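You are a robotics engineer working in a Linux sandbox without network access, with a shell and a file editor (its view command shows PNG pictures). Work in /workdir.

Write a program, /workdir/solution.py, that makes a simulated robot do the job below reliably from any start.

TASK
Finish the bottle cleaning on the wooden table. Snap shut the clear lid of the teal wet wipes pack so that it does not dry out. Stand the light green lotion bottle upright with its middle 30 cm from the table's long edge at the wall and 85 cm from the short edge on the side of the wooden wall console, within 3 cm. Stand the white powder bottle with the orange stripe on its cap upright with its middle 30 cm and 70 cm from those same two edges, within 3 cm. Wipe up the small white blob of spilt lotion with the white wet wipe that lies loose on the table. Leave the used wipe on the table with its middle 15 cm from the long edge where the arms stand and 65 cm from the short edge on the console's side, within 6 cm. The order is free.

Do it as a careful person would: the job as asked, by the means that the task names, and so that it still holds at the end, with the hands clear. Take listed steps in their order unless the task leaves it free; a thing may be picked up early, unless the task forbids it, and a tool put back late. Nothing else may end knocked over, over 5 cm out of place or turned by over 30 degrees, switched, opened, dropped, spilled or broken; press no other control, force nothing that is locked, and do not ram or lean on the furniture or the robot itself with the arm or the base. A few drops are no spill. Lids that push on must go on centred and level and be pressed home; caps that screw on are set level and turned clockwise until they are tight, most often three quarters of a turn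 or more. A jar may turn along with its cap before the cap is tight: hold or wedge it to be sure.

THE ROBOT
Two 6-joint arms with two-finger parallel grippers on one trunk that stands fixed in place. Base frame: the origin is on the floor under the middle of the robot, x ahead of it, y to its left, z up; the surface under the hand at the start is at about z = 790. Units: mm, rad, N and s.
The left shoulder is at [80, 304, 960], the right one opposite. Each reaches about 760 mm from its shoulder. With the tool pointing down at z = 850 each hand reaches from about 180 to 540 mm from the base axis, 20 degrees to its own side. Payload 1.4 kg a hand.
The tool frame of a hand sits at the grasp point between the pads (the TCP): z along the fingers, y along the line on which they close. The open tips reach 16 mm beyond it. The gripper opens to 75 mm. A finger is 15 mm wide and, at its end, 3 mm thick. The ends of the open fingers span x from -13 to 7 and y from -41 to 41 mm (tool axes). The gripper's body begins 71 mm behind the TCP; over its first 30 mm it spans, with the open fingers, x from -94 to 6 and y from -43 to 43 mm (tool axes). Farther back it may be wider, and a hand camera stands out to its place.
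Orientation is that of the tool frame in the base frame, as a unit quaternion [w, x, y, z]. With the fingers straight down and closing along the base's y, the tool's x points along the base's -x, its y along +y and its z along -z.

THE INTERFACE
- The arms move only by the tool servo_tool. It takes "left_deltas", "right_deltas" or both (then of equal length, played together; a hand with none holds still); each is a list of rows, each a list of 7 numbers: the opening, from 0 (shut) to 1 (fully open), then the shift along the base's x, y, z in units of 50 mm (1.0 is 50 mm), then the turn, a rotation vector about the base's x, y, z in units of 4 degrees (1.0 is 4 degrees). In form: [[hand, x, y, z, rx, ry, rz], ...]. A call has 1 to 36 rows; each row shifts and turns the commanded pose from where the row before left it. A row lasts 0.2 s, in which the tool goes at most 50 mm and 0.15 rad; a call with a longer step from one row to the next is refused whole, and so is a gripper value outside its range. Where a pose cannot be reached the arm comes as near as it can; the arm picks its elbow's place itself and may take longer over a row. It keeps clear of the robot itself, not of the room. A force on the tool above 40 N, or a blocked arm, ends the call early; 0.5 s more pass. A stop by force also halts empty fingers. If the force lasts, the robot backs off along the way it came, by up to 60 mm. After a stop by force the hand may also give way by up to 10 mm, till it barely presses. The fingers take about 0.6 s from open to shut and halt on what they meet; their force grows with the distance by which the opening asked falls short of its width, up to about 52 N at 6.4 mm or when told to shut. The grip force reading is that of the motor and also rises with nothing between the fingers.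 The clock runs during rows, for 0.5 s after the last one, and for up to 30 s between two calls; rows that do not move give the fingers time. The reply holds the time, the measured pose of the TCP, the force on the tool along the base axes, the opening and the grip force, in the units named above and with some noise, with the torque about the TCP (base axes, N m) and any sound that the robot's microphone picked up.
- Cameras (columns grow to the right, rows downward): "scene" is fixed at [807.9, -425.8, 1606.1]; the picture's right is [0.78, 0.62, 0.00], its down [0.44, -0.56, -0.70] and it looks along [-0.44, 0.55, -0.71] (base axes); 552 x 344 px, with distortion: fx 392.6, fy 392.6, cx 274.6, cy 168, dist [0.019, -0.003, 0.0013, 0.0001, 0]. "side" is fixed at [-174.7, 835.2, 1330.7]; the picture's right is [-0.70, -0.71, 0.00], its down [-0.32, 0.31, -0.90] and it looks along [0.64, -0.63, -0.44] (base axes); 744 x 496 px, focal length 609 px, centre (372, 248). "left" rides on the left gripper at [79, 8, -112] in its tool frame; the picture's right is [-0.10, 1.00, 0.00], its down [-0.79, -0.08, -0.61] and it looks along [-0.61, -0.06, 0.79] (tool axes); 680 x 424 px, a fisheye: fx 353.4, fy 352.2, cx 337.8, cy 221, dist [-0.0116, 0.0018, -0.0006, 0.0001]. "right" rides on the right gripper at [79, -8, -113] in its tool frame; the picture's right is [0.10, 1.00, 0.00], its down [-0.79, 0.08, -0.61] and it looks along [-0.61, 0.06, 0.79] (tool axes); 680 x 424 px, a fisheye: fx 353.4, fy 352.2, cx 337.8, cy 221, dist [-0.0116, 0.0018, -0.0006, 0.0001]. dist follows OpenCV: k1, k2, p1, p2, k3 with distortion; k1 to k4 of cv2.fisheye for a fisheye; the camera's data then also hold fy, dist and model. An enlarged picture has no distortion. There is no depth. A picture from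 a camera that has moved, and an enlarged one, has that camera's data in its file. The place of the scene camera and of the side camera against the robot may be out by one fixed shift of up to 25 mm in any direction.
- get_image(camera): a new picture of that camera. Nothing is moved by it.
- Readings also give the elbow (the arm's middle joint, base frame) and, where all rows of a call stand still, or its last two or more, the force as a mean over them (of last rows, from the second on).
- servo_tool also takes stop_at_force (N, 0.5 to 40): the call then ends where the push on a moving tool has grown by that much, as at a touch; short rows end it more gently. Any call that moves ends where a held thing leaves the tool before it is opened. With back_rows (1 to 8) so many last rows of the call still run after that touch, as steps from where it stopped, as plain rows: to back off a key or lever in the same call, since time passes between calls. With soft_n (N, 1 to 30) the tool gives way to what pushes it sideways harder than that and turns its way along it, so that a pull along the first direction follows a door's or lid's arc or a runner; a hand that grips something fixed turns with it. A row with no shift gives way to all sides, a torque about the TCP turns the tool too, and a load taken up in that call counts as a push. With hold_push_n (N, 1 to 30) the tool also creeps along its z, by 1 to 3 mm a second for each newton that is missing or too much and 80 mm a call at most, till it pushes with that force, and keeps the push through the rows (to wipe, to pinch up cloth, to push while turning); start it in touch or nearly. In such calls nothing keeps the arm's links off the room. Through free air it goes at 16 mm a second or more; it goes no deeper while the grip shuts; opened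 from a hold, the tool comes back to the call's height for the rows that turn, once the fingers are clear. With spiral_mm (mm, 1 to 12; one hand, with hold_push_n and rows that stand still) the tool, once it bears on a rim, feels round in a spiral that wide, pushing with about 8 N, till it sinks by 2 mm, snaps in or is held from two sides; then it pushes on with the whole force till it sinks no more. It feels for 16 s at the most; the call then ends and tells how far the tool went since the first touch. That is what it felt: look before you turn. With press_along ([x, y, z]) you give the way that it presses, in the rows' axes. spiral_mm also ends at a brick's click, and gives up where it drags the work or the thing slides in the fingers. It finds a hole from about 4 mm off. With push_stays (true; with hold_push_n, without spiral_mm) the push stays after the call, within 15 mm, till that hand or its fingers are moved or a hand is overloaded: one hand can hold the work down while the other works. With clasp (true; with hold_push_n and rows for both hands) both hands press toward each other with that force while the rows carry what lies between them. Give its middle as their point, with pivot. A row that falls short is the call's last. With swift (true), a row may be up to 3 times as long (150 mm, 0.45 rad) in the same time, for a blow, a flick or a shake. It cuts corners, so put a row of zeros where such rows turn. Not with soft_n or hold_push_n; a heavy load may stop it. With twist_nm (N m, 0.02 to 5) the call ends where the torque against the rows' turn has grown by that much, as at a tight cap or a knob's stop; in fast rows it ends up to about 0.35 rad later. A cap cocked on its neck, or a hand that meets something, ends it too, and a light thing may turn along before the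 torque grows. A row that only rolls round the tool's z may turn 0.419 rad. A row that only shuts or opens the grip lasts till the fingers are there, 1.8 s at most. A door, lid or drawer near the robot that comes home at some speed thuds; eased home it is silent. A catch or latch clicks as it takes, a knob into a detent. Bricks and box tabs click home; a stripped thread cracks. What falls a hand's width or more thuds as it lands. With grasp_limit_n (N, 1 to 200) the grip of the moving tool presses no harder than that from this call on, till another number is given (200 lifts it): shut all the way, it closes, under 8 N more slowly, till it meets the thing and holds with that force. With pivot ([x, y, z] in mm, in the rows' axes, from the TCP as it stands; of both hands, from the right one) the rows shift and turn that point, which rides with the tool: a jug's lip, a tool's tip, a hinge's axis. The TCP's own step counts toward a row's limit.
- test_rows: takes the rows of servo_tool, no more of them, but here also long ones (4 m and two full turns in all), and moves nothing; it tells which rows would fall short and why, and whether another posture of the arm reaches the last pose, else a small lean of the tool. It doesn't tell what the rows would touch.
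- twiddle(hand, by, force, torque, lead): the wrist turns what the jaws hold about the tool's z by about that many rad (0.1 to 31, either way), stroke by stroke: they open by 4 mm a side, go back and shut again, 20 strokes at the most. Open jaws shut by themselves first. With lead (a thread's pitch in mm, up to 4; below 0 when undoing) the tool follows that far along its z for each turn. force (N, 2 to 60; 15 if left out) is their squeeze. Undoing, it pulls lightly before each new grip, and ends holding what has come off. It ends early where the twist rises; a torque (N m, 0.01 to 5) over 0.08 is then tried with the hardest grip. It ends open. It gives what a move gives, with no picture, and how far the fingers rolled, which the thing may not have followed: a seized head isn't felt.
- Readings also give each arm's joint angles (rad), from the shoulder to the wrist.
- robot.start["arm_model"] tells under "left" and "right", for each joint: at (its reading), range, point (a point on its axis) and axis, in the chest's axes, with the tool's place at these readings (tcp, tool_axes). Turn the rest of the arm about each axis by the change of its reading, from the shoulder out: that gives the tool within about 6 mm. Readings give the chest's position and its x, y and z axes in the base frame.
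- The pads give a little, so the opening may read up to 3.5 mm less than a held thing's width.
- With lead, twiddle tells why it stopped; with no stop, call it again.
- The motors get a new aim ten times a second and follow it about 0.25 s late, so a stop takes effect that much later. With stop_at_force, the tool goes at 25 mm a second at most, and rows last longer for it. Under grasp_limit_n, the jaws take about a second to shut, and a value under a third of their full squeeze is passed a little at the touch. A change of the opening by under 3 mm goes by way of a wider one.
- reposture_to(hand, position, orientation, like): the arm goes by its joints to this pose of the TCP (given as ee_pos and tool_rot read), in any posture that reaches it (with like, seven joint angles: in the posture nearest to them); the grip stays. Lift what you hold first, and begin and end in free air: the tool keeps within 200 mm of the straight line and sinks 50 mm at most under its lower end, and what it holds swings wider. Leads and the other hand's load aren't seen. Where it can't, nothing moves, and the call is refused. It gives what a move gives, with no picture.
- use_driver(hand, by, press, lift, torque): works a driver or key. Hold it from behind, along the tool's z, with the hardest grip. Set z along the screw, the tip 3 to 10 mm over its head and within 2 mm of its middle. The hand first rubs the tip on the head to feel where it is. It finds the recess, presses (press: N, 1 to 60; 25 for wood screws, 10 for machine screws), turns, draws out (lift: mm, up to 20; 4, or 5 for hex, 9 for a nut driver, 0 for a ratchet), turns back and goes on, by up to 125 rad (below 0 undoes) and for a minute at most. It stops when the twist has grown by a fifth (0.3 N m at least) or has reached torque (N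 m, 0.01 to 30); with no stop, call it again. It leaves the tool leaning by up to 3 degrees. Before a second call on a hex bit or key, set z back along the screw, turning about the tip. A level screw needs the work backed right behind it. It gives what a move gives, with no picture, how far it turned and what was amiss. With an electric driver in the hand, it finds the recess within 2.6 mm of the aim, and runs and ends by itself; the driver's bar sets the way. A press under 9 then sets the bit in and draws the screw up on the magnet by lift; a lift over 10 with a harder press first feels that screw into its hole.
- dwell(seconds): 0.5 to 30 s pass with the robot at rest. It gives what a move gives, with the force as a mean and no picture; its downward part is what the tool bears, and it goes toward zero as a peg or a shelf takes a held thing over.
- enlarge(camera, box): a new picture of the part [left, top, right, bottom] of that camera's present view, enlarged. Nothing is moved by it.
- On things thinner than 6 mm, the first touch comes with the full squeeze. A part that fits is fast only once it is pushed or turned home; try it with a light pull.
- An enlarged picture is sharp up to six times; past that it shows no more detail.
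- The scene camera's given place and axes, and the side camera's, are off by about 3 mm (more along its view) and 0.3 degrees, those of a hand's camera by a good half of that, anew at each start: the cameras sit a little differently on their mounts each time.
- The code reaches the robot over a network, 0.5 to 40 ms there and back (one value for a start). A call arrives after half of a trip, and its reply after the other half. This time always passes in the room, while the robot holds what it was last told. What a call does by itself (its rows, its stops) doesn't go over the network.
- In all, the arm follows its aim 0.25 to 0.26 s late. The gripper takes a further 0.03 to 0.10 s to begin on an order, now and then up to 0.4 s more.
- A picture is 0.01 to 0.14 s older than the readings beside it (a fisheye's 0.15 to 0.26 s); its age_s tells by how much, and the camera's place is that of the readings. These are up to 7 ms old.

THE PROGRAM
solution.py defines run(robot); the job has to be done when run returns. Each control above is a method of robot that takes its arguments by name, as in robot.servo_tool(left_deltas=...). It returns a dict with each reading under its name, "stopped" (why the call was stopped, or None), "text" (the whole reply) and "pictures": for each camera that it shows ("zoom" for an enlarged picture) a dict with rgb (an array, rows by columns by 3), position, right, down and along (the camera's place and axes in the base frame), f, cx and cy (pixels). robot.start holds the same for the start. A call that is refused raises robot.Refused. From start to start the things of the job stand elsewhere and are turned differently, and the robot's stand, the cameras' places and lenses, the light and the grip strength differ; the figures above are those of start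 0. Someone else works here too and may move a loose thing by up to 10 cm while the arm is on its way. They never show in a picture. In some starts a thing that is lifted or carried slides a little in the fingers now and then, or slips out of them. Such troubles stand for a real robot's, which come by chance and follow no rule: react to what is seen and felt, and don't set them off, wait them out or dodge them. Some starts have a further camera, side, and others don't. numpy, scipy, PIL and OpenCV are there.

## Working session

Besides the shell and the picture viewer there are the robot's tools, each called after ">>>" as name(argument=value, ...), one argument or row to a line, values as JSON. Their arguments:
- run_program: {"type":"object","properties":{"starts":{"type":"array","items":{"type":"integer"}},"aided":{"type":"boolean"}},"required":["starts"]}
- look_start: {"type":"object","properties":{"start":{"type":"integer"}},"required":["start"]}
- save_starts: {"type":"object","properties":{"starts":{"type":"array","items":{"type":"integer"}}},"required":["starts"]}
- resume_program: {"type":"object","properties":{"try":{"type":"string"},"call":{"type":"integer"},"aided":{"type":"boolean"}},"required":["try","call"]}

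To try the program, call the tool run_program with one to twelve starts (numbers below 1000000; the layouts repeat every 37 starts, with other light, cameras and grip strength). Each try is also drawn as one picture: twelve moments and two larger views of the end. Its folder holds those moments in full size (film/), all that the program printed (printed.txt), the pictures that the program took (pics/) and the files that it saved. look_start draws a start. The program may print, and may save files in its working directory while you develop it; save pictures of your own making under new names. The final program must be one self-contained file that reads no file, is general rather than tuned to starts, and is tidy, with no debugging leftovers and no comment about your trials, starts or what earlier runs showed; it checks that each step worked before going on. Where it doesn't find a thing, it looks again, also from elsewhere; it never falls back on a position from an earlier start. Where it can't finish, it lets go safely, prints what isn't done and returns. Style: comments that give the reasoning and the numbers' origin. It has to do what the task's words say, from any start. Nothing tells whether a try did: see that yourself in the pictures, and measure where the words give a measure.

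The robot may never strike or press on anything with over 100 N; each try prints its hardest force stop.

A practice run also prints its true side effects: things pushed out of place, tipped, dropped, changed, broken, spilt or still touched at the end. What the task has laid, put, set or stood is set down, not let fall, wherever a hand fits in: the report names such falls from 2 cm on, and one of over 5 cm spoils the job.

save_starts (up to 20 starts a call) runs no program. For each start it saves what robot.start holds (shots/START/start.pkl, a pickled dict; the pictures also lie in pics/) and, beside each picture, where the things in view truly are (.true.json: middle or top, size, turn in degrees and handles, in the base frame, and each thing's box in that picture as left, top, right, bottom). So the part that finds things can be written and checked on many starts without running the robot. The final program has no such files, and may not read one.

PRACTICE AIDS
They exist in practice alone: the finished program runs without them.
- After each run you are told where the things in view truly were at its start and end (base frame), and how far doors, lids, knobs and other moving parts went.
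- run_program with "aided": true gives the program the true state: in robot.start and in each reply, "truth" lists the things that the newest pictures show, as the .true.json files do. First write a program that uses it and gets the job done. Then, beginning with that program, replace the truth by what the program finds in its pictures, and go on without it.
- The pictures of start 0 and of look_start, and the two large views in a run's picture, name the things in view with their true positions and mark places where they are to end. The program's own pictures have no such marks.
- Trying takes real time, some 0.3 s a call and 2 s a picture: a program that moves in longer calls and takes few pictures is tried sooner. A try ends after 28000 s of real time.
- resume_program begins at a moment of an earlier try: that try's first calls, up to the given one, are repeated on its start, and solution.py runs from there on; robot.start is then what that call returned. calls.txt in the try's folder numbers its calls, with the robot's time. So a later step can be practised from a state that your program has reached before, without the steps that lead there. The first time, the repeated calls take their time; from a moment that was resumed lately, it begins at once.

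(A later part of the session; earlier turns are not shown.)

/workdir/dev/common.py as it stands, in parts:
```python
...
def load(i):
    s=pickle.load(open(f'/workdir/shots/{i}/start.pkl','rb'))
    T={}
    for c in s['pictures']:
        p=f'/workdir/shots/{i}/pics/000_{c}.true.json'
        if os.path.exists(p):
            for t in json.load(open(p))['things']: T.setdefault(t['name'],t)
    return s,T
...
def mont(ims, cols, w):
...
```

```bash
cd /workdir && cat src/10_head.py src/20_arm.py src/30_vision.py
```

```text
"""Finish the bottle cleaning: shut the wipes pack, stand both bottles, wipe up the lotion.

The scene camera and the arms' readings are out by up to 25 mm and 6 degrees, so the
program first calibrates them against each other on the table's wood grain.  From then on
all positions are in that one calibrated frame.  Units: mm, rad, N.
"""
import cv2
import numpy as np
from scipy.spatial.transform import Rotation

TABLE_Z = 790.0                      # the table top; all cameras are calibrated onto this plane
UP = np.array([0.0, 0.0, 1.0])
DEG = np.pi / 180


class Trouble(Exception):
    """A step did not work out."""


def rot(vector):
    return Rotation.from_rotvec(vector).as_matrix()


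def rotvec(matrix):
    return Rotation.from_matrix(matrix).as_rotvec()


def turn(axis, angle):
    """Rotation matrices about base axis 0, 1 or 2, for an array of angles."""
    angle = np.asarray(angle, float)
    i, j = (axis + 1) % 3, (axis + 2) % 3
    out = np.zeros(angle.shape + (3, 3))
    out[..., axis, axis] = 1
    out[..., i, i] = out[..., j, j] = np.cos(angle)
    out[..., j, i] = np.sin(angle)
    out[..., i, j] = -np.sin(angle)
    return out


def apply(matrix, vector):
    return (matrix @ np.asarray(vector, float)[..., None])[..., 0]


def norm(vector):
    return np.linalg.norm(vector, axis=-1)


def wrap(angle, period=2 * np.pi):
    return (angle + period / 2) % period - period / 2


def grid(*axes):
    """All combinations of the given values, one per row."""
    return np.stack(np.meshgrid(*axes, indexing="ij"), -1).reshape(-1, len(axes))


FINGERS_DOWN = np.diag([-1.0, 1.0, -1.0])


def aim(heading, pitch, lean=0.0):
    """Tool orientation: fingers along a heading, pitched below the level, then leaned about it."""
    return turn(2, heading) @ turn(0, lean) @ turn(1, np.asarray(pitch) - np.pi / 2) @ FINGERS_DOWN


# ---------------------------------------------------------------- arm geometry

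JOINTS = [0, 1, 3, 4, 5, 6]          # the readings' third joint is fixed
SQUARE = np.array([0, 0, 1, 1, 1, 0]) * np.pi / 2   # upper arm up, forearm ahead, fingers down
# Give of the links under their weight, unseen by the motors (rad per N m), and the link
# masses that go with it; both fitted to hand-camera poses.
SAG = np.array([0, 0.04, 0.02, 0.35, 0.7, 0]) * DEG
MASSES = (1.4, 1.0, 0.7, 0.8)


class Arm:
    """Kinematics of one arm for whole arrays of postures, nominal and calibrated."""

    def __init__(self, start, name):
        model = start["arm_model"][name]
        self.sign = 1 if name == "left" else -1        # the arms are mirror images
        self.limits = np.array(model["range"])[JOINTS]
        # Turn the given model to the square posture and read the link lengths off it.
        points = np.array(model["point"])[JOINTS].tolist() + [model["tcp"]]
        points, axes = np.array(points), np.array(model["axis"])[JOINTS]
        for j, angle in enumerate(SQUARE - np.array(model["at"])[JOINTS]):
            step = rot(axes[j] / norm(axes[j]) * angle)
            points[j + 1:] = (points[j + 1:] - points[j]) @ step.T + points[j]
            axes[j + 1:] = axes[j + 1:] @ step.T
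        points += start["chest position"]
        wrist = np.array([points[3, 0], points[3, 1], points[4, 2]])
        self.base = np.array([points[0, 0], points[0, 1], points[1, 2]])
        self.links = np.diff([self.base, *points[1:4], wrist], axis=0) * [1, 0, 1]
        self.hand = FINGERS_DOWN @ (points[6] - wrist)
        # Calibration: joint offsets, then shift and turn of the arm's base and of its camera.
        self.error = np.zeros(18)

    def nominal(self, q):
        """TCP, tool axes, joint centres and joint axes as the robot itself reckons them."""
        q = np.asarray(q, float)
        swing = turn(2, -self.sign * q[..., 0])
        pitches = np.cumsum(q[..., 1:4] - SQUARE[1:4], -1)
        frames = [swing] + [swing @ turn(1, pitches[..., j]) for j in range(3)]
        points = [np.broadcast_to(self.base, q.shape[:-1] + (3,))]
        for frame, link in zip(frames, self.links):
            points.append(points[-1] + frame @ link)
        tool = (frames[3] @ turn(0, self.sign * (q[..., 4] - SQUARE[4]))
                @ turn(2, self.sign * q[..., 5]) @ FINGERS_DOWN)
        axes = [-self.sign * swing[..., 2], *[swing[..., 1]] * 3,
                self.sign * frames[3][..., 0], -self.sign * tool[..., 2]]
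        return (points[4] + tool @ self.hand, tool,
                np.stack(points + points[4:], -2), np.stack(axes, -2))

    def torques(self, q, force):
        """Joint torques (N m) of a force on the TCP."""
        tcp, _, points, axes = self.nominal(q)
        return (np.cross(tcp[..., None, :] - points, force) * axes).sum(-1) / 1000

    def sag(self, q):
        tcp, tool, points, axes = self.nominal(q)
        centres = (points[..., 1:3, :].mean(-2), points[..., 2:4, :].mean(-2), points[..., 4, :],
                   tcp + tool @ [-44.0, 0, -110])
        torque = 0
        for centre, mass, carriers in zip(centres, MASSES, (2, 3, 4, 6)):
            lever = np.cross(centre[..., None, :] - points, -UP * mass * 9.81e-3)
            torque = torque + (lever * axes).sum(-1) * (np.arange(6) < carriers)
        return SAG * torque

    def forward(self, q):
        """Like nominal, but where the arm truly is at these joint readings."""
        tcp, tool, points, axes = self.nominal(q + self.error[:6] + self.sag(q))
        tilt, origin = rot(self.error[9:12]), self.base + self.error[6:9]
        return ((tcp - self.base) @ tilt.T + origin, tilt @ tool,
                (points - self.base) @ tilt.T + origin, axes @ tilt.T)

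    def inverse(self, tcp, tool):
        """Joint readings that truly give a pose, elbow up; NaN where it is out of reach."""
        tilt = rot(self.error[9:12])
        tool = tilt.T @ tool
        wrist = (tcp - self.base - self.error[6:9]) @ tilt - tool @ self.hand
        heading = np.arctan2(wrist[..., 1], wrist[..., 0])
        m = turn(2, -heading) @ tool @ FINGERS_DOWN
        pitch = np.arctan2(m[..., 0, 2], m[..., 2, 2])
        reach = apply(turn(2, -heading), wrist) - self.links[0] - turn(1, pitch) @ self.links[3]
        upper, fore, span = norm(self.links[1]), norm(self.links[2]), norm(reach)
        with np.errstate(invalid="ignore"):
            bend = np.arccos((span ** 2 - upper ** 2 - fore ** 2) / (2 * upper * fore))
        shoulder = (np.arctan2(reach[..., 0], reach[..., 2])
                    - np.arctan2(fore * np.sin(bend), upper + fore * np.cos(bend)))
        elbow = bend - np.arctan2(self.links[2, 0], self.links[2, 2])
        q = SQUARE + np.stack([-self.sign * heading, shoulder, elbow, wrap(pitch - shoulder - elbow),
                               self.sign * np.arcsin(np.clip(-m[..., 1, 2], -1, 1)),
                               self.sign * np.arctan2(m[..., 1, 0], m[..., 1, 1])], -1)
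        return q - self.error[:6] - self.sag(q)

    def slack(self, q):
        """Angle left to the nearest joint stop or singularity; negative beyond it."""
        low, high = self.limits.T.copy()
        low[2] = 0.3                                   # the arm is straight at 0.24
        low[4], high[4] = low[4] + 0.06, high[4] - 0.06     # the wrist's axes line up at its stops
        return np.nan_to_num(np.minimum(q - low, high - q).min(-1), nan=-1.0)


# ---------------------------------------------------------------- pictures

class View:
    """A picture with its camera."""

    def __init__(self, picture):
        self.rgb = picture["rgb"]
        self.place = np.array(picture["position"], float)
        self.axes = rot(rotvec(np.array([picture[k] for k in ("right", "down", "along")]).T))
        self.focal = np.array([picture["f"], picture.get("fy", picture["f"])])
        self.centre = np.array([picture["cx"], picture["cy"]])
        self.model, self.dist = picture.get("model"), picture.get("dist")

    def at(self, place, axes):
        view = object.__new__(View)
        view.__dict__.update(self.__dict__, place=place, axes=axes)
        return view

    def moved(self, change):
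        return self.at(self.place + change[:3], rot(change[3:]) @ self.axes)

    def project(self, points):
        local = (np.asarray(points, float) - self.place) @ self.axes
        if self.model == "fisheye":
            radius = np.maximum(norm(local[..., :2]), 1e-9)
            angle = np.arctan2(radius, local[..., 2])
            angle = angle * np.polyval([*self.dist[::-1], 1], angle ** 2)
            flat = local[..., :2] * (angle / radius)[..., None]
        else:
            flat = local[..., :2] / np.maximum(local[..., 2:], 1e-3)
            if self.model == "radial":      # the tangential terms are under half a pixel
                k1, k2, _, _, k3 = self.dist
                flat = flat * np.polyval([k3, k2, k1, 1], np.minimum(norm(flat) ** 2, 4))[..., None]
        return flat * self.focal + self.centre

    def shows(self, pixels, border=2):
        size = np.array(self.rgb.shape[1::-1])
        return ((pixels >= border) & (pixels <= size - 1 - border)).all(-1)


def blur(image, sigma):
    return cv2.GaussianBlur(image, (0, 0), sigma)


def sample(image, pixels):
    """Bilinear values of an image on a 2-D array of pixel positions."""
    return cv2.remap(image, np.clip(pixels, -9, 9999).astype(np.float32), None, cv2.INTER_LINEAR)


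def is_wood(rgb):
    """Orange-brown by chromaticity, which the light's strength does not change."""
    red, green, blue = np.moveaxis(blur(rgb.astype(np.float32), 1.0) + 2, 2, 0)
    total, hue = red + green + blue, (green - blue) / np.maximum(red - blue, 1)
    return (red - blue > 0.2 * total) & (hue > 0.3) & (hue < 0.8) & (total > 45)


CELL = 1.5                           # mm per cell of the table map, about one enlarged pixel
PATCH = 48                           # cells along a patch of grain that is matched as a whole


def table_flow(view, points):
    """How the table points under fixed pixels move when the camera shifts and turns."""
    ray = points - view.place
    drop = np.concatenate([np.broadcast_to(np.eye(2), (len(ray), 2, 2)),
                           -(ray[:, :2] / ray[:, 2:])[..., None]], 2)
    return np.concatenate([drop, drop @ np.cross(np.eye(3), ray[:, None]).transpose(0, 2, 1)], 2)


class GrainMap:
    """The table's wood grain seen from above; a camera's true pose is found by matching it."""

    def __init__(self, views):
        xs, ys = np.arange(100, 1150, CELL), np.arange(-800, 900, CELL)    # all that the arms face
        self.cells = grid(xs, ys, [TABLE_Z]).reshape(len(xs), len(ys), 3)
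        self.grain = np.zeros(self.cells.shape[:2], np.float32)
        self.weight = np.zeros_like(self.grain)
        for view in views:
            self.add(view)

    @staticmethod
    def flatten(view, cells, coarsest):
        """Contrast-normalised grain on the cells, and where wood is seen finely enough."""
        pixels = view.project(cells)
        wood = cv2.erode(is_wood(view.rgb).astype(np.uint8), np.ones((5, 5), np.uint8))
        pixel_size = norm(cells - view.place) ** 2 / (view.place[2] - TABLE_Z) / view.focal[0]
        seen = np.float32((sample(wood, pixels) > 0) & view.shows(pixels) & (pixel_size < coarsest))
        light = sample(blur(np.log(view.rgb[..., :2].sum(2, dtype=np.float32) + 10), 0.6), pixels)

        def mean(image, sigma):
            return blur(image * seen, sigma) / (blur(seen, sigma) + 1e-4)

        grain = mean(light, 1) - mean(light, 5)
        return seen * grain / np.sqrt(mean(grain ** 2, 8) + 0.004 ** 2), seen

    def add(self, view, coarsest=6.0):
        grain, seen = self.flatten(view, self.cells, coarsest)
        weight = blur(seen, 3) * seen
        self.grain = (self.grain * self.weight + grain * weight) / np.maximum(self.weight + weight, 1e-6)
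        self.weight += weight

    def correlate(self, view, reach):
        """Patches of a view, and each one's correlation with the map over shifts of +-reach cells."""
        middle = ((view.place - self.cells[0, 0])[:2] / CELL).astype(int)
        top, left = np.maximum(middle - 330, 0)
        cells = self.cells[top:middle[0] + 330, left:middle[1] + 330]
        grain, seen = self.flatten(view, cells, 3.2)
        padded = np.pad(self.grain, reach)[top:, left:]
        points, scores = [], []
        for i, j in grid(*[np.arange(0, n - PATCH, 30) for n in seen.shape]):
            patch, mask = grain[i:i + PATCH, j:j + PATCH], seen[i:i + PATCH, j:j + PATCH]
            window = padded[i:i + PATCH + 2 * reach, j:j + PATCH + 2 * reach]
            if mask.mean() > 0.7 and window.any():
                energy = np.maximum(cv2.matchTemplate(window ** 2, mask, cv2.TM_CCORR), 0.4 * PATCH ** 2)
                scores.append(cv2.matchTemplate(window, patch, cv2.TM_CCORR)
                              / np.sqrt(energy * (patch ** 2).sum()))
                points.append(cells[i:i + PATCH, j:j + PATCH].mean((0, 1)))
        return np.array(points), np.array(scores)

    @staticmethod
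    def peaks(scores):
        """Shift, sharpness (2 x 2; low along the grain) and height of each correlation peak."""
        shifts, sharpness = [], []
        for score in scores:
            size = len(score)
            i, j = np.clip(np.unravel_index(score.argmax(), score.shape), 2, size - 3)
            s = score[i - 2:i + 3:2, j - 2:j + 3:2]
            slope = np.array([s[2, 1] - s[0, 1], s[1, 2] - s[1, 0]]) / 4
            mixed = (s[2, 2] + s[0, 0] - s[2, 0] - s[0, 2]) / 4
            bends, ways = np.linalg.eigh(-np.array([[s[2, 1] + s[0, 1] - 2 * s[1, 1], mixed],
                                                    [mixed, s[1, 2] + s[1, 0] - 2 * s[1, 1]]]) / 4)
            curve = ways * np.maximum(bends, 1e-3) @ ways.T
            shifts.append(np.array([i, j]) - size // 2 + np.clip(np.linalg.solve(curve, slope), -2, 2))
            sharpness.append(curve)
        return np.array(shifts) * CELL, np.array(sharpness) / CELL ** 2, scores.max((1, 2))

    def locate(self, view, shift, angle):
        """Find a view that may be out by about this shift and angle.

        Returns it with its information matrix and the table points used, or None.
        """
        prior = np.diag(np.repeat([shift, angle], 3) ** -2.0)
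        reach = int(min(70, (2 * shift + 900 * angle) / CELL + 6))
        points, scores = self.correlate(view, reach)
        if len(points) < 12:
            return None
        # Grain repeats, so single peaks may lie: try poses from triples and let all patches vote.
        flow = table_flow(view, points)
        shifts, _, heights = self.peaks(scores)
        triples = np.random.default_rng(0).choice(np.argsort(-heights)[:len(points) // 2 + 2], (3000, 3))
        square = np.einsum("nia,nib->nab", flow, flow) / 16
        pull = np.einsum("nia,ni->na", flow, shifts) / 16
        guesses = np.linalg.solve(square[triples].sum(1) + prior, pull[triples].sum(1)[..., None])[..., 0]
        index = np.rint(np.einsum("nia,ga->ign", flow, guesses) / CELL).astype(int) + reach
        widened = np.array([cv2.dilate(score, np.ones((5, 5), np.uint8)) for score in scores])
        votes = np.maximum(widened[(np.arange(len(points)), *np.clip(index, 0, 2 * reach))], 0) ** 2
        view = view.moved(guesses[votes.sum(1).argmax()])
        for reach in (14, 8, 6):
            points, scores = self.correlate(view, reach)
            if len(points) < 12:
                return None
            flow = table_flow(view, points)
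            shifts, sharpness, heights = self.peaks(scores)
            sharpness *= 30 * np.clip(heights - 0.35, 0, 1)[:, None, None]
            change = np.zeros(6)
            for scale in (9, 4, 2, 1, 1):
                miss = shifts - flow @ change
                misfit = np.einsum("ni,nij,nj->n", miss, sharpness, miss)
                weighted = np.einsum("n,nia,nij->naj", (1 + misfit / scale) ** -2, flow, sharpness)
                information = (weighted @ flow).sum(0) + prior
                change = np.linalg.solve(information, apply(weighted, shifts).sum(0))
            view = view.moved(change)
        agree = (heights > 0.5) & (misfit < 2)
        return (view, information, points[agree]) if agree.sum() >= max(12, 0.4 * len(points)) else None
```

```bash
cd /workdir && cat src/40_hand.py src/50_rig.py dev/survey0.py dev/wrap.py dev/exp1.py dev/common.py
```

```text
# ---------------------------------------------------------------- moving an arm

LAG = np.array([0.17, 0.5, 0.42, 0.32, 0.35, 0.32]) * DEG    # by which friction holds each joint back
STIFFNESS = np.array([80, 80, 80, 10, 10, 10])               # N m per rad of the joints' servos
MAX_ROWS = 36
OPEN_WIDTH = 75.0


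class Hand:
    """One arm: follows paths given as joint readings, making up for friction and load."""

    def __init__(self, rig, name):
        self.rig, self.name = rig, name
        self.arm = Arm(rig.robot.start, name)
        self.opening = self.width / OPEN_WIDTH
        self.target = self.q                 # where the joints are meant to be
        self.command = self.arm.nominal(self.q)[:2]    # the pose that the robot's next row starts from
        self.way = np.zeros(6)               # the direction in which each joint last went
        self.trim = np.zeros(6)              # what settling had to add to the command
        self.effort = np.zeros(3)            # force that the hand exerts, such as bearing a weight

    @property
    def q(self):
        return np.array(self.rig.reading[self.name + "_joint angles"])[JOINTS]

    @property
    def width(self):
        return self.rig.reading[self.name + "_width"]

    @property
    def force(self):
        reading = self.rig.reading
        return np.array(reading.get(self.name + "_mean force", reading[self.name + "_ft_force"]))

    def pose(self):
        return self.arm.forward(self.q)[:2]

    def line(self, tcp, tool=None, start=None):
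        """Postures along a straight line to a pose."""
        tcp0, tool0 = self.arm.forward(self.target if start is None else start)[:2]
        spin = np.zeros(3) if tool is None else rotvec(tool @ tool0.T)
        part = np.linspace(0, 1, 3 + int(max(norm(tcp - tcp0) / 5, norm(spin) / 0.03)))[:, None]
        return self.arm.inverse(tcp0 + part * (tcp - tcp0), rot(part * spin) @ tool0)

    def pace(self, path, speed):
        """Cut a path into rows of 0.2 s, with a gentle start and end."""
        path = np.vstack([self.target, path])
        parts = np.linspace(0, 1, 9)[1:, None]
        path = np.vstack([path[:1]] + [a + parts * (b - a) for a, b in zip(path, path[1:])])
        tcp, tool = self.arm.nominal(path)[:2]
        spin = norm(rotvec(tool[1:] @ tool[:-1].transpose(0, 2, 1)))
        swing = np.maximum(spin, np.abs(np.diff(path, axis=0)).max(1))
        cost = np.maximum(norm(np.diff(tcp, axis=0)), 330 * swing) / (0.2 * speed)
        done = np.concatenate([[0], np.cumsum(cost + 1e-9)])
        count = int(done[-1]) + 3
        steps = np.minimum(1, np.minimum(np.arange(1, count + 1), np.arange(count, 0, -1)) / 2.5)
        marks = np.cumsum(steps) / steps.sum() * done[-1]
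        return np.stack([np.interp(marks, done, joint) for joint in path.T], 1)

    def play(self, postures, opening=None, effort=None, **options):
        """Send one row per posture; opening and effort go evenly to their new values.

        Returns why the robot stopped early, or None.
        """
        if self.arm.slack(postures).min() < -0.1:
            raise Trouble("the %s arm cannot reach that far" % self.name)
        count = len(postures)
        openings = np.linspace(self.opening, self.opening if opening is None else opening, count + 1)[1:]
        efforts = np.linspace(self.effort, self.effort if effort is None else effort, count + 1)[1:]
        for first in range(0, count, MAX_ROWS):
            rows = []
            for k in range(first, min(first + MAX_ROWS, count)):
                # A joint that turns round has to cross its friction band before it moves.
                self.way = np.clip(self.way + 6 * (postures[k] - self.target) / LAG, -1, 1)
                self.target, self.opening, self.effort = postures[k], openings[k], efforts[k]
                joints = (self.target + LAG * self.way + self.trim
                          + self.arm.torques(self.target, self.effort) / STIFFNESS)
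                tcp, tool = self.arm.nominal(np.clip(joints, *(self.arm.limits.T + [[0.01], [-0.01]])))[:2]
                shift, spin = tcp - self.command[0], rotvec(tool @ self.command[1].T)
                part = min(1, 49 / (norm(shift) + 1e-9), 0.147 / (norm(spin) + 1e-9))   # a row's limits
                self.command = self.command[0] + part * shift, rot(part * spin) @ self.command[1]
                rows.append([float(np.clip(self.opening, 0, 1)), *(part * shift / 50).tolist(),
                             *(part * spin / (4 * DEG)).tolist()])
            reply = self.rig.robot.servo_tool(**{self.name + "_deltas": rows}, **options)
            self.rig.note(reply)
            stopped = reply["stopped"] or next((key for key in reply if "out of reach" in key), None)
            if stopped:
                self.resume()
                return stopped
        return None

    def resume(self):
        """After a stop the robot goes on from where the arm stands."""
        self.target, self.command = self.q, self.arm.nominal(self.q)[:2]
        self.way, self.trim = np.zeros(6), np.zeros(6)

    def go(self, path, speed=180, **options):
        return self.play(self.pace(path, speed), **options)

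    def hold(self, rows=1, **options):
        return self.play(np.tile(self.target, (rows, 1)), **options)

    def settle(self, within=1.5):
        """Nudge the joints until the TCP reads this close to where it is meant to be."""
        for _ in range(4):
            miss = self.target - self.q
            tcp = self.arm.nominal([self.q, self.target])[0]
            if norm(tcp[1] - tcp[0]) < within and np.abs(miss).max() < 0.8 * DEG:
                break
            off = np.abs(miss) > 0.08 * DEG            # above the readings' noise
            onward = off & (np.sign(miss) == self.way)
            self.trim += np.where(onward, miss, np.sign(miss) * np.maximum(np.abs(miss) - LAG, 0))
            self.way = np.where(off, np.sign(miss), self.way)
            self.hold(2)


# ---------------------------------------------------------------- cameras and calibration

# Expected size of the errors: the scene camera's shift and turn (from the task), then per
# arm its joint offsets, its base's shift and turn and its camera's shift and turn.
SCENE_SPREAD = np.repeat([15, 0.3 * DEG], 3)
ARM_SPREAD = np.concatenate([np.array([1, 0.8, 0.8, 3, 2, 2.5]) * DEG, [4, 4, 3],
                             np.array([0.4, 1.2, 0.3]) * DEG, np.repeat([2, 0.2 * DEG], 3)])
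VIEW_NOISE = np.diag(np.repeat([1.0, 0.13 * DEG], 3) ** 2)     # play in the joints


class Rig:
    """The robot's two hands and its cameras, calibrated into one frame."""

    def __init__(self, robot):
        self.robot, self.reading, self.heard = robot, robot.start, []
        self.hands = {name: Hand(self, name) for name in ("left", "right")}
        self.scene_error = np.zeros(6)
        self.sightings = []                  # hand pictures whose true pose the grain map gave
        self.map = None

    def note(self, reply):
        self.reading = reply
        self.heard += [line for line in reply["text"].splitlines() if "click" in line or "thud" in line]

    def scene(self, box=None):
        """The scene camera's picture, or an enlarged part of it."""
        if box is None:
            picture = self.robot.get_image(camera="scene")["pictures"]["scene"]
        else:
            picture = self.robot.enlarge(camera="scene", box=[int(v) for v in box])["pictures"]["zoom"]
        return View(picture).moved(self.scene_error)

    def scene_at(self, centre, radius):
        """An enlarged scene picture of a place; None if the camera does not show it."""
        whole = View(self.robot.start["pictures"]["scene"]).moved(self.scene_error)
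        size = np.array(whole.rgb.shape[1::-1])
        middle, half = whole.project(centre), radius * whole.focal[0] / norm(centre - whole.place)
        low, high = np.maximum(middle - half, 0), np.minimum(middle + half, size)
        return self.scene([*low, *high]) if (high - low).min() > half / 2 else None

    def true_view(self, hand, q, given):
        """A hand picture with its camera put where the arm's calibration says it is."""
        read_tcp, read_tool = hand.arm.nominal(q)[:2]
        tcp, tool = hand.arm.forward(q)[:2]
        mount = hand.arm.error[12:]
        return given.at(tcp + tool @ ((given.place - read_tcp) @ read_tool + mount[:3]),
                        tool @ rot(mount[3:]) @ read_tool.T @ given.axes)

    def snap(self, hand):
        hand.hold()                          # a picture is up to 0.26 s old: let the arm come to rest
        return View(self.robot.get_image(camera=hand.name)["pictures"][hand.name])

    def look(self, hand):
        """A calibrated hand picture; where it shows enough wood it also refines the calibration."""
        given = self.snap(hand)
        if self.sight(hand, hand.q, given, 4, 0.6 * DEG):
            self.fit()
        return self.true_view(hand, hand.q, given)

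    def sight(self, hand, q, given, shift, angle, scene=None):
        found = self.map.locate(self.true_view(hand, q, given), shift, angle)
        if found is None:
            return False
        view, information, points = found
        # An error of the scene camera warps the map and so moves the pose found in it.
        coupling = np.zeros((6, 6)) if scene is None else -np.linalg.lstsq(
            table_flow(view, points).reshape(-1, 6), table_flow(scene, points).reshape(-1, 6), rcond=None)[0]
        whiten = np.linalg.cholesky(np.linalg.inv(np.linalg.inv(information) + VIEW_NOISE)).T
        self.sightings.append((hand, q, given, view, coupling, whiten))
        return True

    def fit(self):
        """Fit both arms' errors, and a correction of the scene camera, to all sightings."""
        arms = [hand.arm for hand in self.hands.values()]
        spread = np.concatenate([SCENE_SPREAD, ARM_SPREAD, ARM_SPREAD])
        offset = np.concatenate([self.scene_error / SCENE_SPREAD, np.zeros(36)])

        def misses(x, sightings):
            scene, arms[0].error, arms[1].error = np.split(x * spread, [6, 24])
            out = []
            for hand, q, given, found, coupling, whiten in sightings:
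                view = self.true_view(hand, q, given)
                miss = np.concatenate([found.place - view.place, rotvec(found.axes @ view.axes.T)])
                out.append(whiten @ (miss - coupling @ scene))
            return np.array(out)

        x = np.concatenate([np.zeros(6), arms[0].error, arms[1].error]) / spread
        miss = misses(x, self.sightings)
        slope = np.stack([misses(x + 0.01 * unit, self.sightings) - miss for unit in np.eye(42)], -1) / 0.01
        weight = np.ones(len(miss))
        for _ in range(6):                   # reweighting drops a picture that was matched wrongly
            normal = np.einsum("n,nia,nib->ab", weight, slope, slope) + np.eye(42)
            step = -np.linalg.solve(normal, np.einsum("n,nia,ni->a", weight, slope, miss) + x + offset)
            weight = 1 / (1 + ((miss + slope @ step) ** 2).sum(1) / 20)
        misses(x + step, [])
        return step[:6] * SCENE_SPREAD

    def calibrate(self, tiles, shots):
        """Calibrate from enlarged scene pictures and (hand, joints, picture) triples."""
        for shift, angle in ((15, 3.5 * DEG), (5, 1 * DEG)):
            views = [tile.moved(self.scene_error) for tile in tiles]
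            self.map, self.sightings = GrainMap(views), []
            for shot in shots:
                self.sight(*shot, shift, angle, views[0])
            for hand in self.hands.values():
                if sum(sighting[0] is hand for sighting in self.sightings) < 3:
                    return False
            self.fit()
            self.scene_error = self.scene_error + self.fit()
        # From here on the scene camera is taken as known, and the hands' pictures widen the map.
        self.map, self.sightings = GrainMap([tile.moved(self.scene_error) for tile in tiles]), []
        for shot in shots:
            self.map.add(self.true_view(*shot), 2.5) if not self.sight(*shot, 3, 0.5 * DEG) else None
        for sighting in self.sightings:
            self.map.add(sighting[3], 2.5)
        self.fit()
        return True


PARK = np.array([-0.5, -0.5, 1.9, 1.0, 1.57, 0])
def survey0(rig):
    for hand in rig.hands.values():
        q = hand.q; tcp, tool = hand.pose()
        hand.go(hand.line(tcp + [0, 0, max(0, 1005 - tcp[2])]))
        q = hand.target.copy(); q[3] -= 0.4
        hand.go([q]); hand.go([PARK])
    tiles = [rig.scene([u * 184, v * 114, u * 184 + 184, v * 114 + 115]) for u in range(3) for v in range(3)]
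    shots = []
    for hand in rig.hands.values():
        s = hand.arm.sign
        # radius, bearing from the arm's base (toward the other arm), heading relative to it, pitch, height
        for r, bearing, off, pitch, z in SURVEY:
            b = -s * bearing * DEG
            q = hand.arm.inverse(hand.arm.base * [1, 1, 0] + [r * np.cos(b), r * np.sin(b), z], aim(b - s * off * DEG, pitch * DEG))
            hand.go([q]); shots.append((hand, hand.q, rig.snap(hand)))
        hand.go([PARK])
    ok = rig.calibrate(tiles, shots)
    dbg('cal', ok, len(rig.sightings), rig.scene_error * [1, 1, 1, 57, 57, 57])
    return tiles, shots
SURVEY = [(250, 0, 0, 80, 1040), (380, -5, 60, 60, 1050), (560, 10, 10, 50, 1040), (430, 30, -60, 55, 1060), (300, 45, 0, 55, 1130), (460, 45, 30, 60, 1040), (300, 55, -70, 65, 1040)]


# ---- dev only
import pickle, time, traceback
np.set_printoptions(precision=1, suppress=True, linewidth=170)
_LOG = open('dev.txt', 'w')
def dbg(*a):
    print(*a, file=_LOG, flush=True)
class Spy:
    def __init__(s, robot):
        s.r = robot; s.start = robot.start; s.Refused = robot.Refused; s.log = []; s.truth = {}
        s.see(robot.start)
    def see(s, r):
        for t in r.get('truth', []): s.truth[t['name']] = t
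    def __getattr__(s, name):
        def f(**k):
            r = getattr(s.r, name)(**k); s.see(r)
            s.log.append((name, k, {a: (b if a != 'pictures' else {c: {x: y for x, y in p.items() if x != 'rgb'} for c, p in b.items()}) for a, b in r.items()}))
            return r
        return f
    def save(s):
        pickle.dump((s.start, s.log), open('log.pkl', 'wb'))
def run(robot):
    spy = Spy(robot)
    try:
        experiment(spy)
    except Exception:
        print(traceback.format_exc()[-900:]); dbg(traceback.format_exc())
    finally:
        spy.save()
def experiment(robot):
    rig = Rig(robot); tiles, shots = survey0(rig)
    pickle.dump((rig.scene_error, {n: h.arm.error for n, h in rig.hands.items()}), open('cal.pkl', 'wb'))
    dbg('calls', len(robot.log))
    hand = rig.hands['right']; cx, cy, _ = robot.truth['wooden table']['top']
    def rep(tag, p):
        dbg(tag, hand.pose()[0] - p, 'dq', (hand.q - hand.target) / DEG * 10, 'F', hand.force, 'T', np.array(rig.reading['right_ft_torque']) * 10, rig.reading['time_s'])
    hand.go([hand.arm.inverse(np.array([380, cy - 330, 1040.]), aim(0, 70 * DEG))])
    for p, pitch in (([cx - 150, cy - 330, 860], 80), ([cx - 50, cy - 300, 850], 60), ([cx - 180, cy - 300, 830], 85), ([cx - 130, cy - 350, 830], 75)):
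        p = np.array(p, float); hand.go(hand.line(p, aim(0, pitch * DEG))); rep('go', p); hand.settle(); rep('  settled', p)
    hand.hold(4, opening=0)
    st = hand.go(hand.line(p - [0, 0, 45]), speed=25, stop_at_force=6); dbg(st); rep('touch', p)
    dbg([l for l in rig.reading['text'].splitlines() if not l.startswith(('left', 'right', 'chest'))])
    hand.hold(3); rep('hold', p)
    hand.go(hand.line(p)); rep('back', p); hand.settle(); rep('  settled', p); dbg('trim', hand.trim / DEG * 10)
    hand.go(hand.line(np.array([p[0], p[1], 806]))); rep('at table', p)
    for f in (5, 10, 15, 20, 10, 0):
        st = hand.hold(3, effort=-UP * f); hand.hold(2); rep('push %d %s' % (f, st), p)
    for k in range(4):
        st = hand.go(hand.line(np.array([p[0], p[1], 806 - 8 * (k + 1)]))); hand.hold(3); rep('deeper %s' % st, p)
        dbg('   cmd-q', (hand.target + LAG * hand.way + hand.trim - hand.q) / DEG, 'tau', hand.arm.torques(hand.q, hand.force) * 10)
        if st: break
    hand.go(hand.line(p)); rep('back', p)
import pickle, json, os, numpy as np, cv2
from scipy.spatial.transform import Rotation as Rot
np.set_printoptions(precision=2,suppress=True,linewidth=160)
def load(i):
    s=pickle.load(open(f'/workdir/shots/{i}/start.pkl','rb'))
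    T={}
    for c in s['pictures']:
        p=f'/workdir/shots/{i}/pics/000_{c}.true.json'
        if os.path.exists(p):
            for t in json.load(open(p))['things']: T.setdefault(t['name'],t)
    return s,T
def project(p,X):
    X=np.asarray(X,float)
    R=np.array([p['right'],p['down'],p['along']],float)
    c=(X-np.array(p['position']))@R.T
    m=p.get('model')
    if m=='fisheye':
        r=np.hypot(c[...,0],c[...,1]); th=np.arctan2(r,c[...,2]); k=p['dist']
        td=th*(1+k[0]*th**2+k[1]*th**4+k[2]*th**6+k[3]*th**8)
        x=c[...,0]/np.maximum(r,1e-9)*td; y=c[...,1]/np.maximum(r,1e-9)*td
    else:
        x=c[...,0]/c[...,2]; y=c[...,1]/c[...,2]
        if m=='radial':
            k1,k2,p1,p2,k3=p['dist']; r2=x*x+y*y; f=1+k1*r2+k2*r2*r2+k3*r2**3
            x,y=x*f+2*p1*x*y+p2*(r2+2*x*x), y*f+p1*(r2+2*y*y)+2*p2*x*y
    return np.stack([p['f']*x+p['cx'],p.get('fy',p['f'])*y+p['cy']],-1)
def ortho(p,x0,x1,y0,y1,z=790,res=2):
    xs=np.arange(x1,x0,-res); ys=np.arange(y1,y0,-res)
    X,Y=np.meshgrid(xs,ys,indexing='ij')
    uv=project(p,np.stack([X,Y,np.full_like(X,z)],-1)).astype(np.float32)
    return cv2.remap(p['rgb'],uv[...,0],uv[...,1],cv2.INTER_LINEAR)
def mont(ims, cols, w):
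    ims=[cv2.resize(im,(w,int(im.shape[0]*w/im.shape[1])),interpolation=cv2.INTER_AREA if im.shape[1]>w else cv2.INTER_CUBIC) for im in ims]
    h=max(i.shape[0] for i in ims)
    rows=(len(ims)+cols-1)//cols
    out=np.zeros((rows*h,cols*w,3),np.uint8)
    for k,im in enumerate(ims):
        out[(k//cols)*h:(k//cols)*h+im.shape[0],(k%cols)*w:(k%cols+1)*w]=im
    return out
```

View /workdir/start0/pics/000_scene.png

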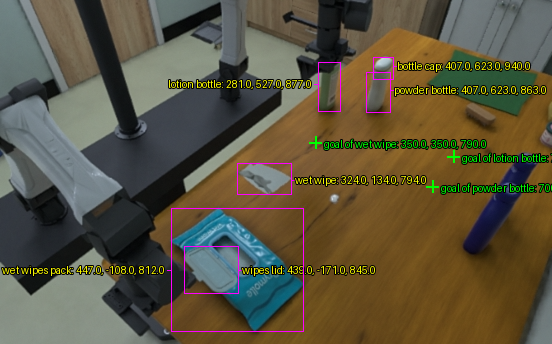

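```bash
cd /workdir && ls runs/008_start1 runs/008_start1/pics && cat runs/008_start1/dev.txt | head -40 && python3 -c "
from dev.common import *
s,T=load(1)
for k,v in T.items(): print(k,v)
"
```

```text
runs/008_start1:
cal.pkl
calls.txt
dev.txt
film
film.png
log.pkl
pics
printed.txt
solution.py

runs/008_start1/pics:
000_left.json
000_left.png
000_right.json
000_right.png
000_scene.json
000_scene.png
000_side.json
000_side.png
009_zoom.json
009_zoom.png
010_zoom.json
010_zoom.png
011_zoom.json
011_zoom.png
012_zoom.json
012_zoom.png
013_zoom.json
013_zoom.png
014_zoom.json
014_zoom.png
015_zoom.json
015_zoom.png
016_zoom.json
016_zoom.png
017_zoom.json
017_zoom.png
020_left.json
020_left.png
024_left.json
024_left.png
027_left.json
027_left.png
031_left.json
031_left.png
034_left.json
034_left.png
038_left.json
038_left.png
042_left.json
042_left.png
047_right.json
047_right.png
050_right.json
050_right.png
054_right.json
054_right.png
057_right.json
057_right.png
061_right.json
061_right.png
064_right.json
064_right.png
068_right.json
068_right.png
cal True 13 [ -6.   -1.3 -17.1  -0.1  -0.1   0.2]
calls 59
go [ 1.5 -1.3 -0.6] dq [-2.   5.9 -9.1  5.3 -0.3 -0.7] F [-6.4 -1.7 -1.1] T [-0.2 -0.2 -0.4] 105.6
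  settled [-0.8  0.9  0.5] dq [ 0.3 -0.4 -0.5  1.8 -3.1 -0.7] F [-3.  -1.2 -1.2] T [ 0.2 -0.7  0.1] 108.3
go [1.1 1.7 2.5] dq [ 1.6 -4.7  5.2 -7.7  0.6 -0.9] F [6.8 2.  0.5] T [0.6 1.4 0.8] 110.2
  settled [-1.1 -0.7 -0.1] dq [-0.1 -0.7  0.6  2.6  0.6  0.2] F [-4.8 -1.5 -0.2] T [0.4 0.1 0.6] 111.1
go [-3.  -1.3 -1.8] dq [-1.   1.1  2.9  3.3 -2.1 -1.6] F [ 7.8  2.1 -1.6] T [-0.3  0.3  0.6] 113.0
  settled [-0.9 -0.4 -0.4] dq [ 0.7  1.1 -1.1  3.3  3.   3.5] F [-0.1 -0.3 -1.4] T [-0.4  0.3  0.2] 113.9
go [-1.6  1.3 -2.7] dq [ 2.1  5.4 -4.   5.2  0.9  2.4] F [ 2.5  1.  -0.7] T [ 0.1  0.5 -0.5] 115.2
  settled [ 0.1 -1.1  2.3] dq [-1.4 -2.1 -1.7  3.5 -0.2 -0.5] F [-6.  -0.4 -0.5] T [ 0.1 -0.5  0.3] 118.9
stopped in row 10 (right hand): the force on the tool changed by as much as was asked; the commanded pose now lies on the row's line, as far along as the tool got
touch [ -0.8  -1.1 -22.5] dq [0. 0. 0. 0. 0. 0.] F [-4.1 -0.3  0.1] T [ 0.  -0.4  0. ] 123.4
['time_s: 123.4', "stopped in row 10 (right hand): the force on the tool changed by as much as was asked; the commanded pose now lies on the row's line, as far along as the tool got"]
hold [ -1.7  -1.2 -22.3] dq [ 0.   0.  -0.6  2.9  0.   0.6] F [-3.6 -1.  -0.2] T [-0.1 -0.3  0.2] 124.5
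back [-2.1 -0.3 -6.3] dq [ 0.2  9.6 -3.2  3.7 -0.3 -0.4] F [-0.7  0.  -1.8] T [ 0.3 -0.7  0.5] 125.6
  settled [0.  0.1 0. ] dq [ 0.2  0.4 -0.9  0.9  0.8  3. ] F [-0.4 -0.3  1.6] T [-0.2  0.2  0.1] 129.3
trim [ 1.  -1.2  2.1 -2.2  0.   0. ]
at table [ -0.5  -0.1 -22.6] dq [ 0.  -2.8  1.8  0.6  0.8  2.9] F [0.9 0.8 2.2] T [-0.2  0.9  0.4] 130.4
push 5 None [ -0.7  -1.1 -24. ] dq [-1.1  0.  -0.5  2.9  0.8  2.9] F [1.2 0.7 7.1] T [-0.9  0.7  0.1] 132.4
push 10 None [ -1.7  -1.3 -25.4] dq [-1.1  1.2  0.7  2.9  0.8  2.9] F [ 0.6  0.2 11.5] T [-0.5  0.5  0.4] 134.4
push 15 None [ -1.5  -1.3 -26.2] dq [-1.1  2.3  0.7  1.7  0.8  2.9] F [-1.7 -0.2 15.7] T [-0.5  0.5  0. ] 136.5
push 20 None [ -2.4  -1.6 -27.5] dq [-1.1  2.3  3.5  0.   0.8  1.8] F [ 1.8  0.6 21.4] T [-0.9  0.7  0. ] 138.5
push 10 None [ -1.7  -0.3 -25.4] dq [0.  0.  2.9 0.  0.8 2.9] F [-3.7 -0.9 11.8] T [-0.1 -0.4  0.1] 140.5
push 0 None [ -0.4  -0.7 -22.6] dq [-1.1 -1.7 -0.5  2.9 -0.4  2.9] F [-0.2 -0.1  3.3] T [-0.1  0.3  0.1] 142.6
deeper None [ -0.   -0.6 -23. ] dq [-1.1 -8.1 -6.9 15.  -0.5  2.9] F [-0.1 -0.2  5.8] T [-0.4  0.7  0.1] 144.8
   cmd-q [ 0.1  1.2  1.3 -2.  -0.2  0. ] tau [ -0.9 -26.4 -14.8  -1.1   0.1  -0. ]
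deeper None [ -0.2  -0.6 -23.5] dq [ -1.2 -15.5 -11.6  26.8  -0.5   2.8] F [1.5 0.7 8.5] T [-0.8  1.7  0.1] 147.0
   cmd-q [ 0.2  1.9  1.8 -3.2 -0.2  0. ] tau [  1.6 -41.4 -27.4  -5.9  -0.9   0.4]
deeper None [ -0.3  -0.7 -24.4] dq [ -1.2 -22.1 -16.7  38.9  -0.6   2.8] F [ 2.6  0.9 12. ] T [-1.3  2.2 -0.4] 149.2
   cmd-q [ 0.2  2.6  2.3 -4.4 -0.1  0. ] tau [  1.4 -59.2 -40.1  -9.3  -1.    0.6]
deeper None [ -0.6  -0.7 -25.3] dq [ -1.3 -30.2 -18.9  49.   -0.7   2.7] F [ 0.5  0.3 14.1] T [-1.3  2.1 -0.1] 151.5
   cmd-q [ 0.2  3.4  2.5 -5.4 -0.   0. ] tau [  1.  -65.9 -38.7  -4.6  -0.9   0.3]
back [-4.5 -1.6 -7.6] dq [-1.1  8.4  1.9  4.4 -0.7  2.9] F [ 1.5  0.9 -1. ] T [ 0.3 -0.5  0.1] 152.8
wipes lid {'name': 'wipes lid', 'centre': [489.0, -471.0, 845.0], 'handles': [[485.0, -503.0, 855.0]], 'moves': 'turns', 'axis': [0.99, -0.12, 0.0], 'pivot': [493.0, -439.0, 836.0], 'now': 163.2, 'shut_open': [0.0, 172.0], 'box': [253, 278, 306, 308]}
lotion bottle {'name': 'lotion bottle', 'centre': [577.0, 136.0, 877.0], 'size': [74.0, 39.0, 174.0], 'yaw': -90.0, 'tilt': 0, 'foot_top_z': [790.0, 964.0], 'box': [298, 91, 313, 134]}
wooden table {'name': 'wooden table', 'top': [650.0, 150.0, 790.0], 'size': [1460.0, 760.0], 'yaw': -90.0}
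powder bottle {'name': 'powder bottle', 'centre': [660.0, 77.0, 863.0], 'size': [73.0, 42.0, 147.0], 'yaw': -90.0, 'tilt': 0, 'foot_top_z': [790.0, 937.0], 'box': [321, 111, 338, 146]}
wet wipe {'name': 'wet wipe', 'centre': [374.0, -166.0, 794.0], 'corners': [[430.0, -198.0, 802.0], [438.0, -114.0, 790.0], [328.0, -125.0, 790.0], [317.0, -202.0, 804.0]], 'top_z': 813.0, 'own_corners': [[313.0, -141.0, 793.0], [433.0, -154.0, 790.0], [438.0, -114.0, 790.0], [328.0, -125.0, 790.0]], 'lies_open': 0.49, 'box': [223, 182, 264, 206]}
flip lid {'name': 'flip lid', 'centre': [577.0, 136.0, 969.0], 'handles': [[556.0, 136.0, 973.0]], 'moves': 'turns', 'axis': [0.0, 1.0, 0.0], 'pivot': [597.0, 136.0, 962.0], 'now': -0.0, 'shut_open': [0.0, 150.0], 'box': [301, 81, 314, 98]}
wet wipes pack {'name': 'wet wipes pack', 'centre': [497.0, -408.0, 812.0], 'size': [292.0, 140.0, 44.0], 'yaw': -7.0, 'tilt': 0, 'foot_top_z': [790.0, 834.0], 'box': [222, 241, 337, 310]}
bottle cap {'name': 'bottle cap', 'centre': [660.0, 77.0, 940.0], 'size': [70.0, 41.0, 41.0], 'yaw': -90.0, 'tilt': 0, 'foot_top_z': [920.0, 961.0], 'box': [326, 98, 340, 121]}
```

```bash
cd /workdir && python3 -c "
from dev.common import *
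import glob
fs=sorted(glob.glob('runs/008_start1/pics/0[2-9]*_*.png'))
ims=[cv2.imread(f) for f in fs]
cv2.imwrite('dev/m0.png',mont(ims,4,450))
fs=sorted(glob.glob('runs/008_start1/pics/*zoom.png'))
ims=[cv2.imread(f) for f in fs]
ims=[ims[i*3+j] for j in range(3) for i in range(3)]
cv2.imwrite('dev/m1.png',mont(ims,3,552))
"
```

```text
(no output)
```

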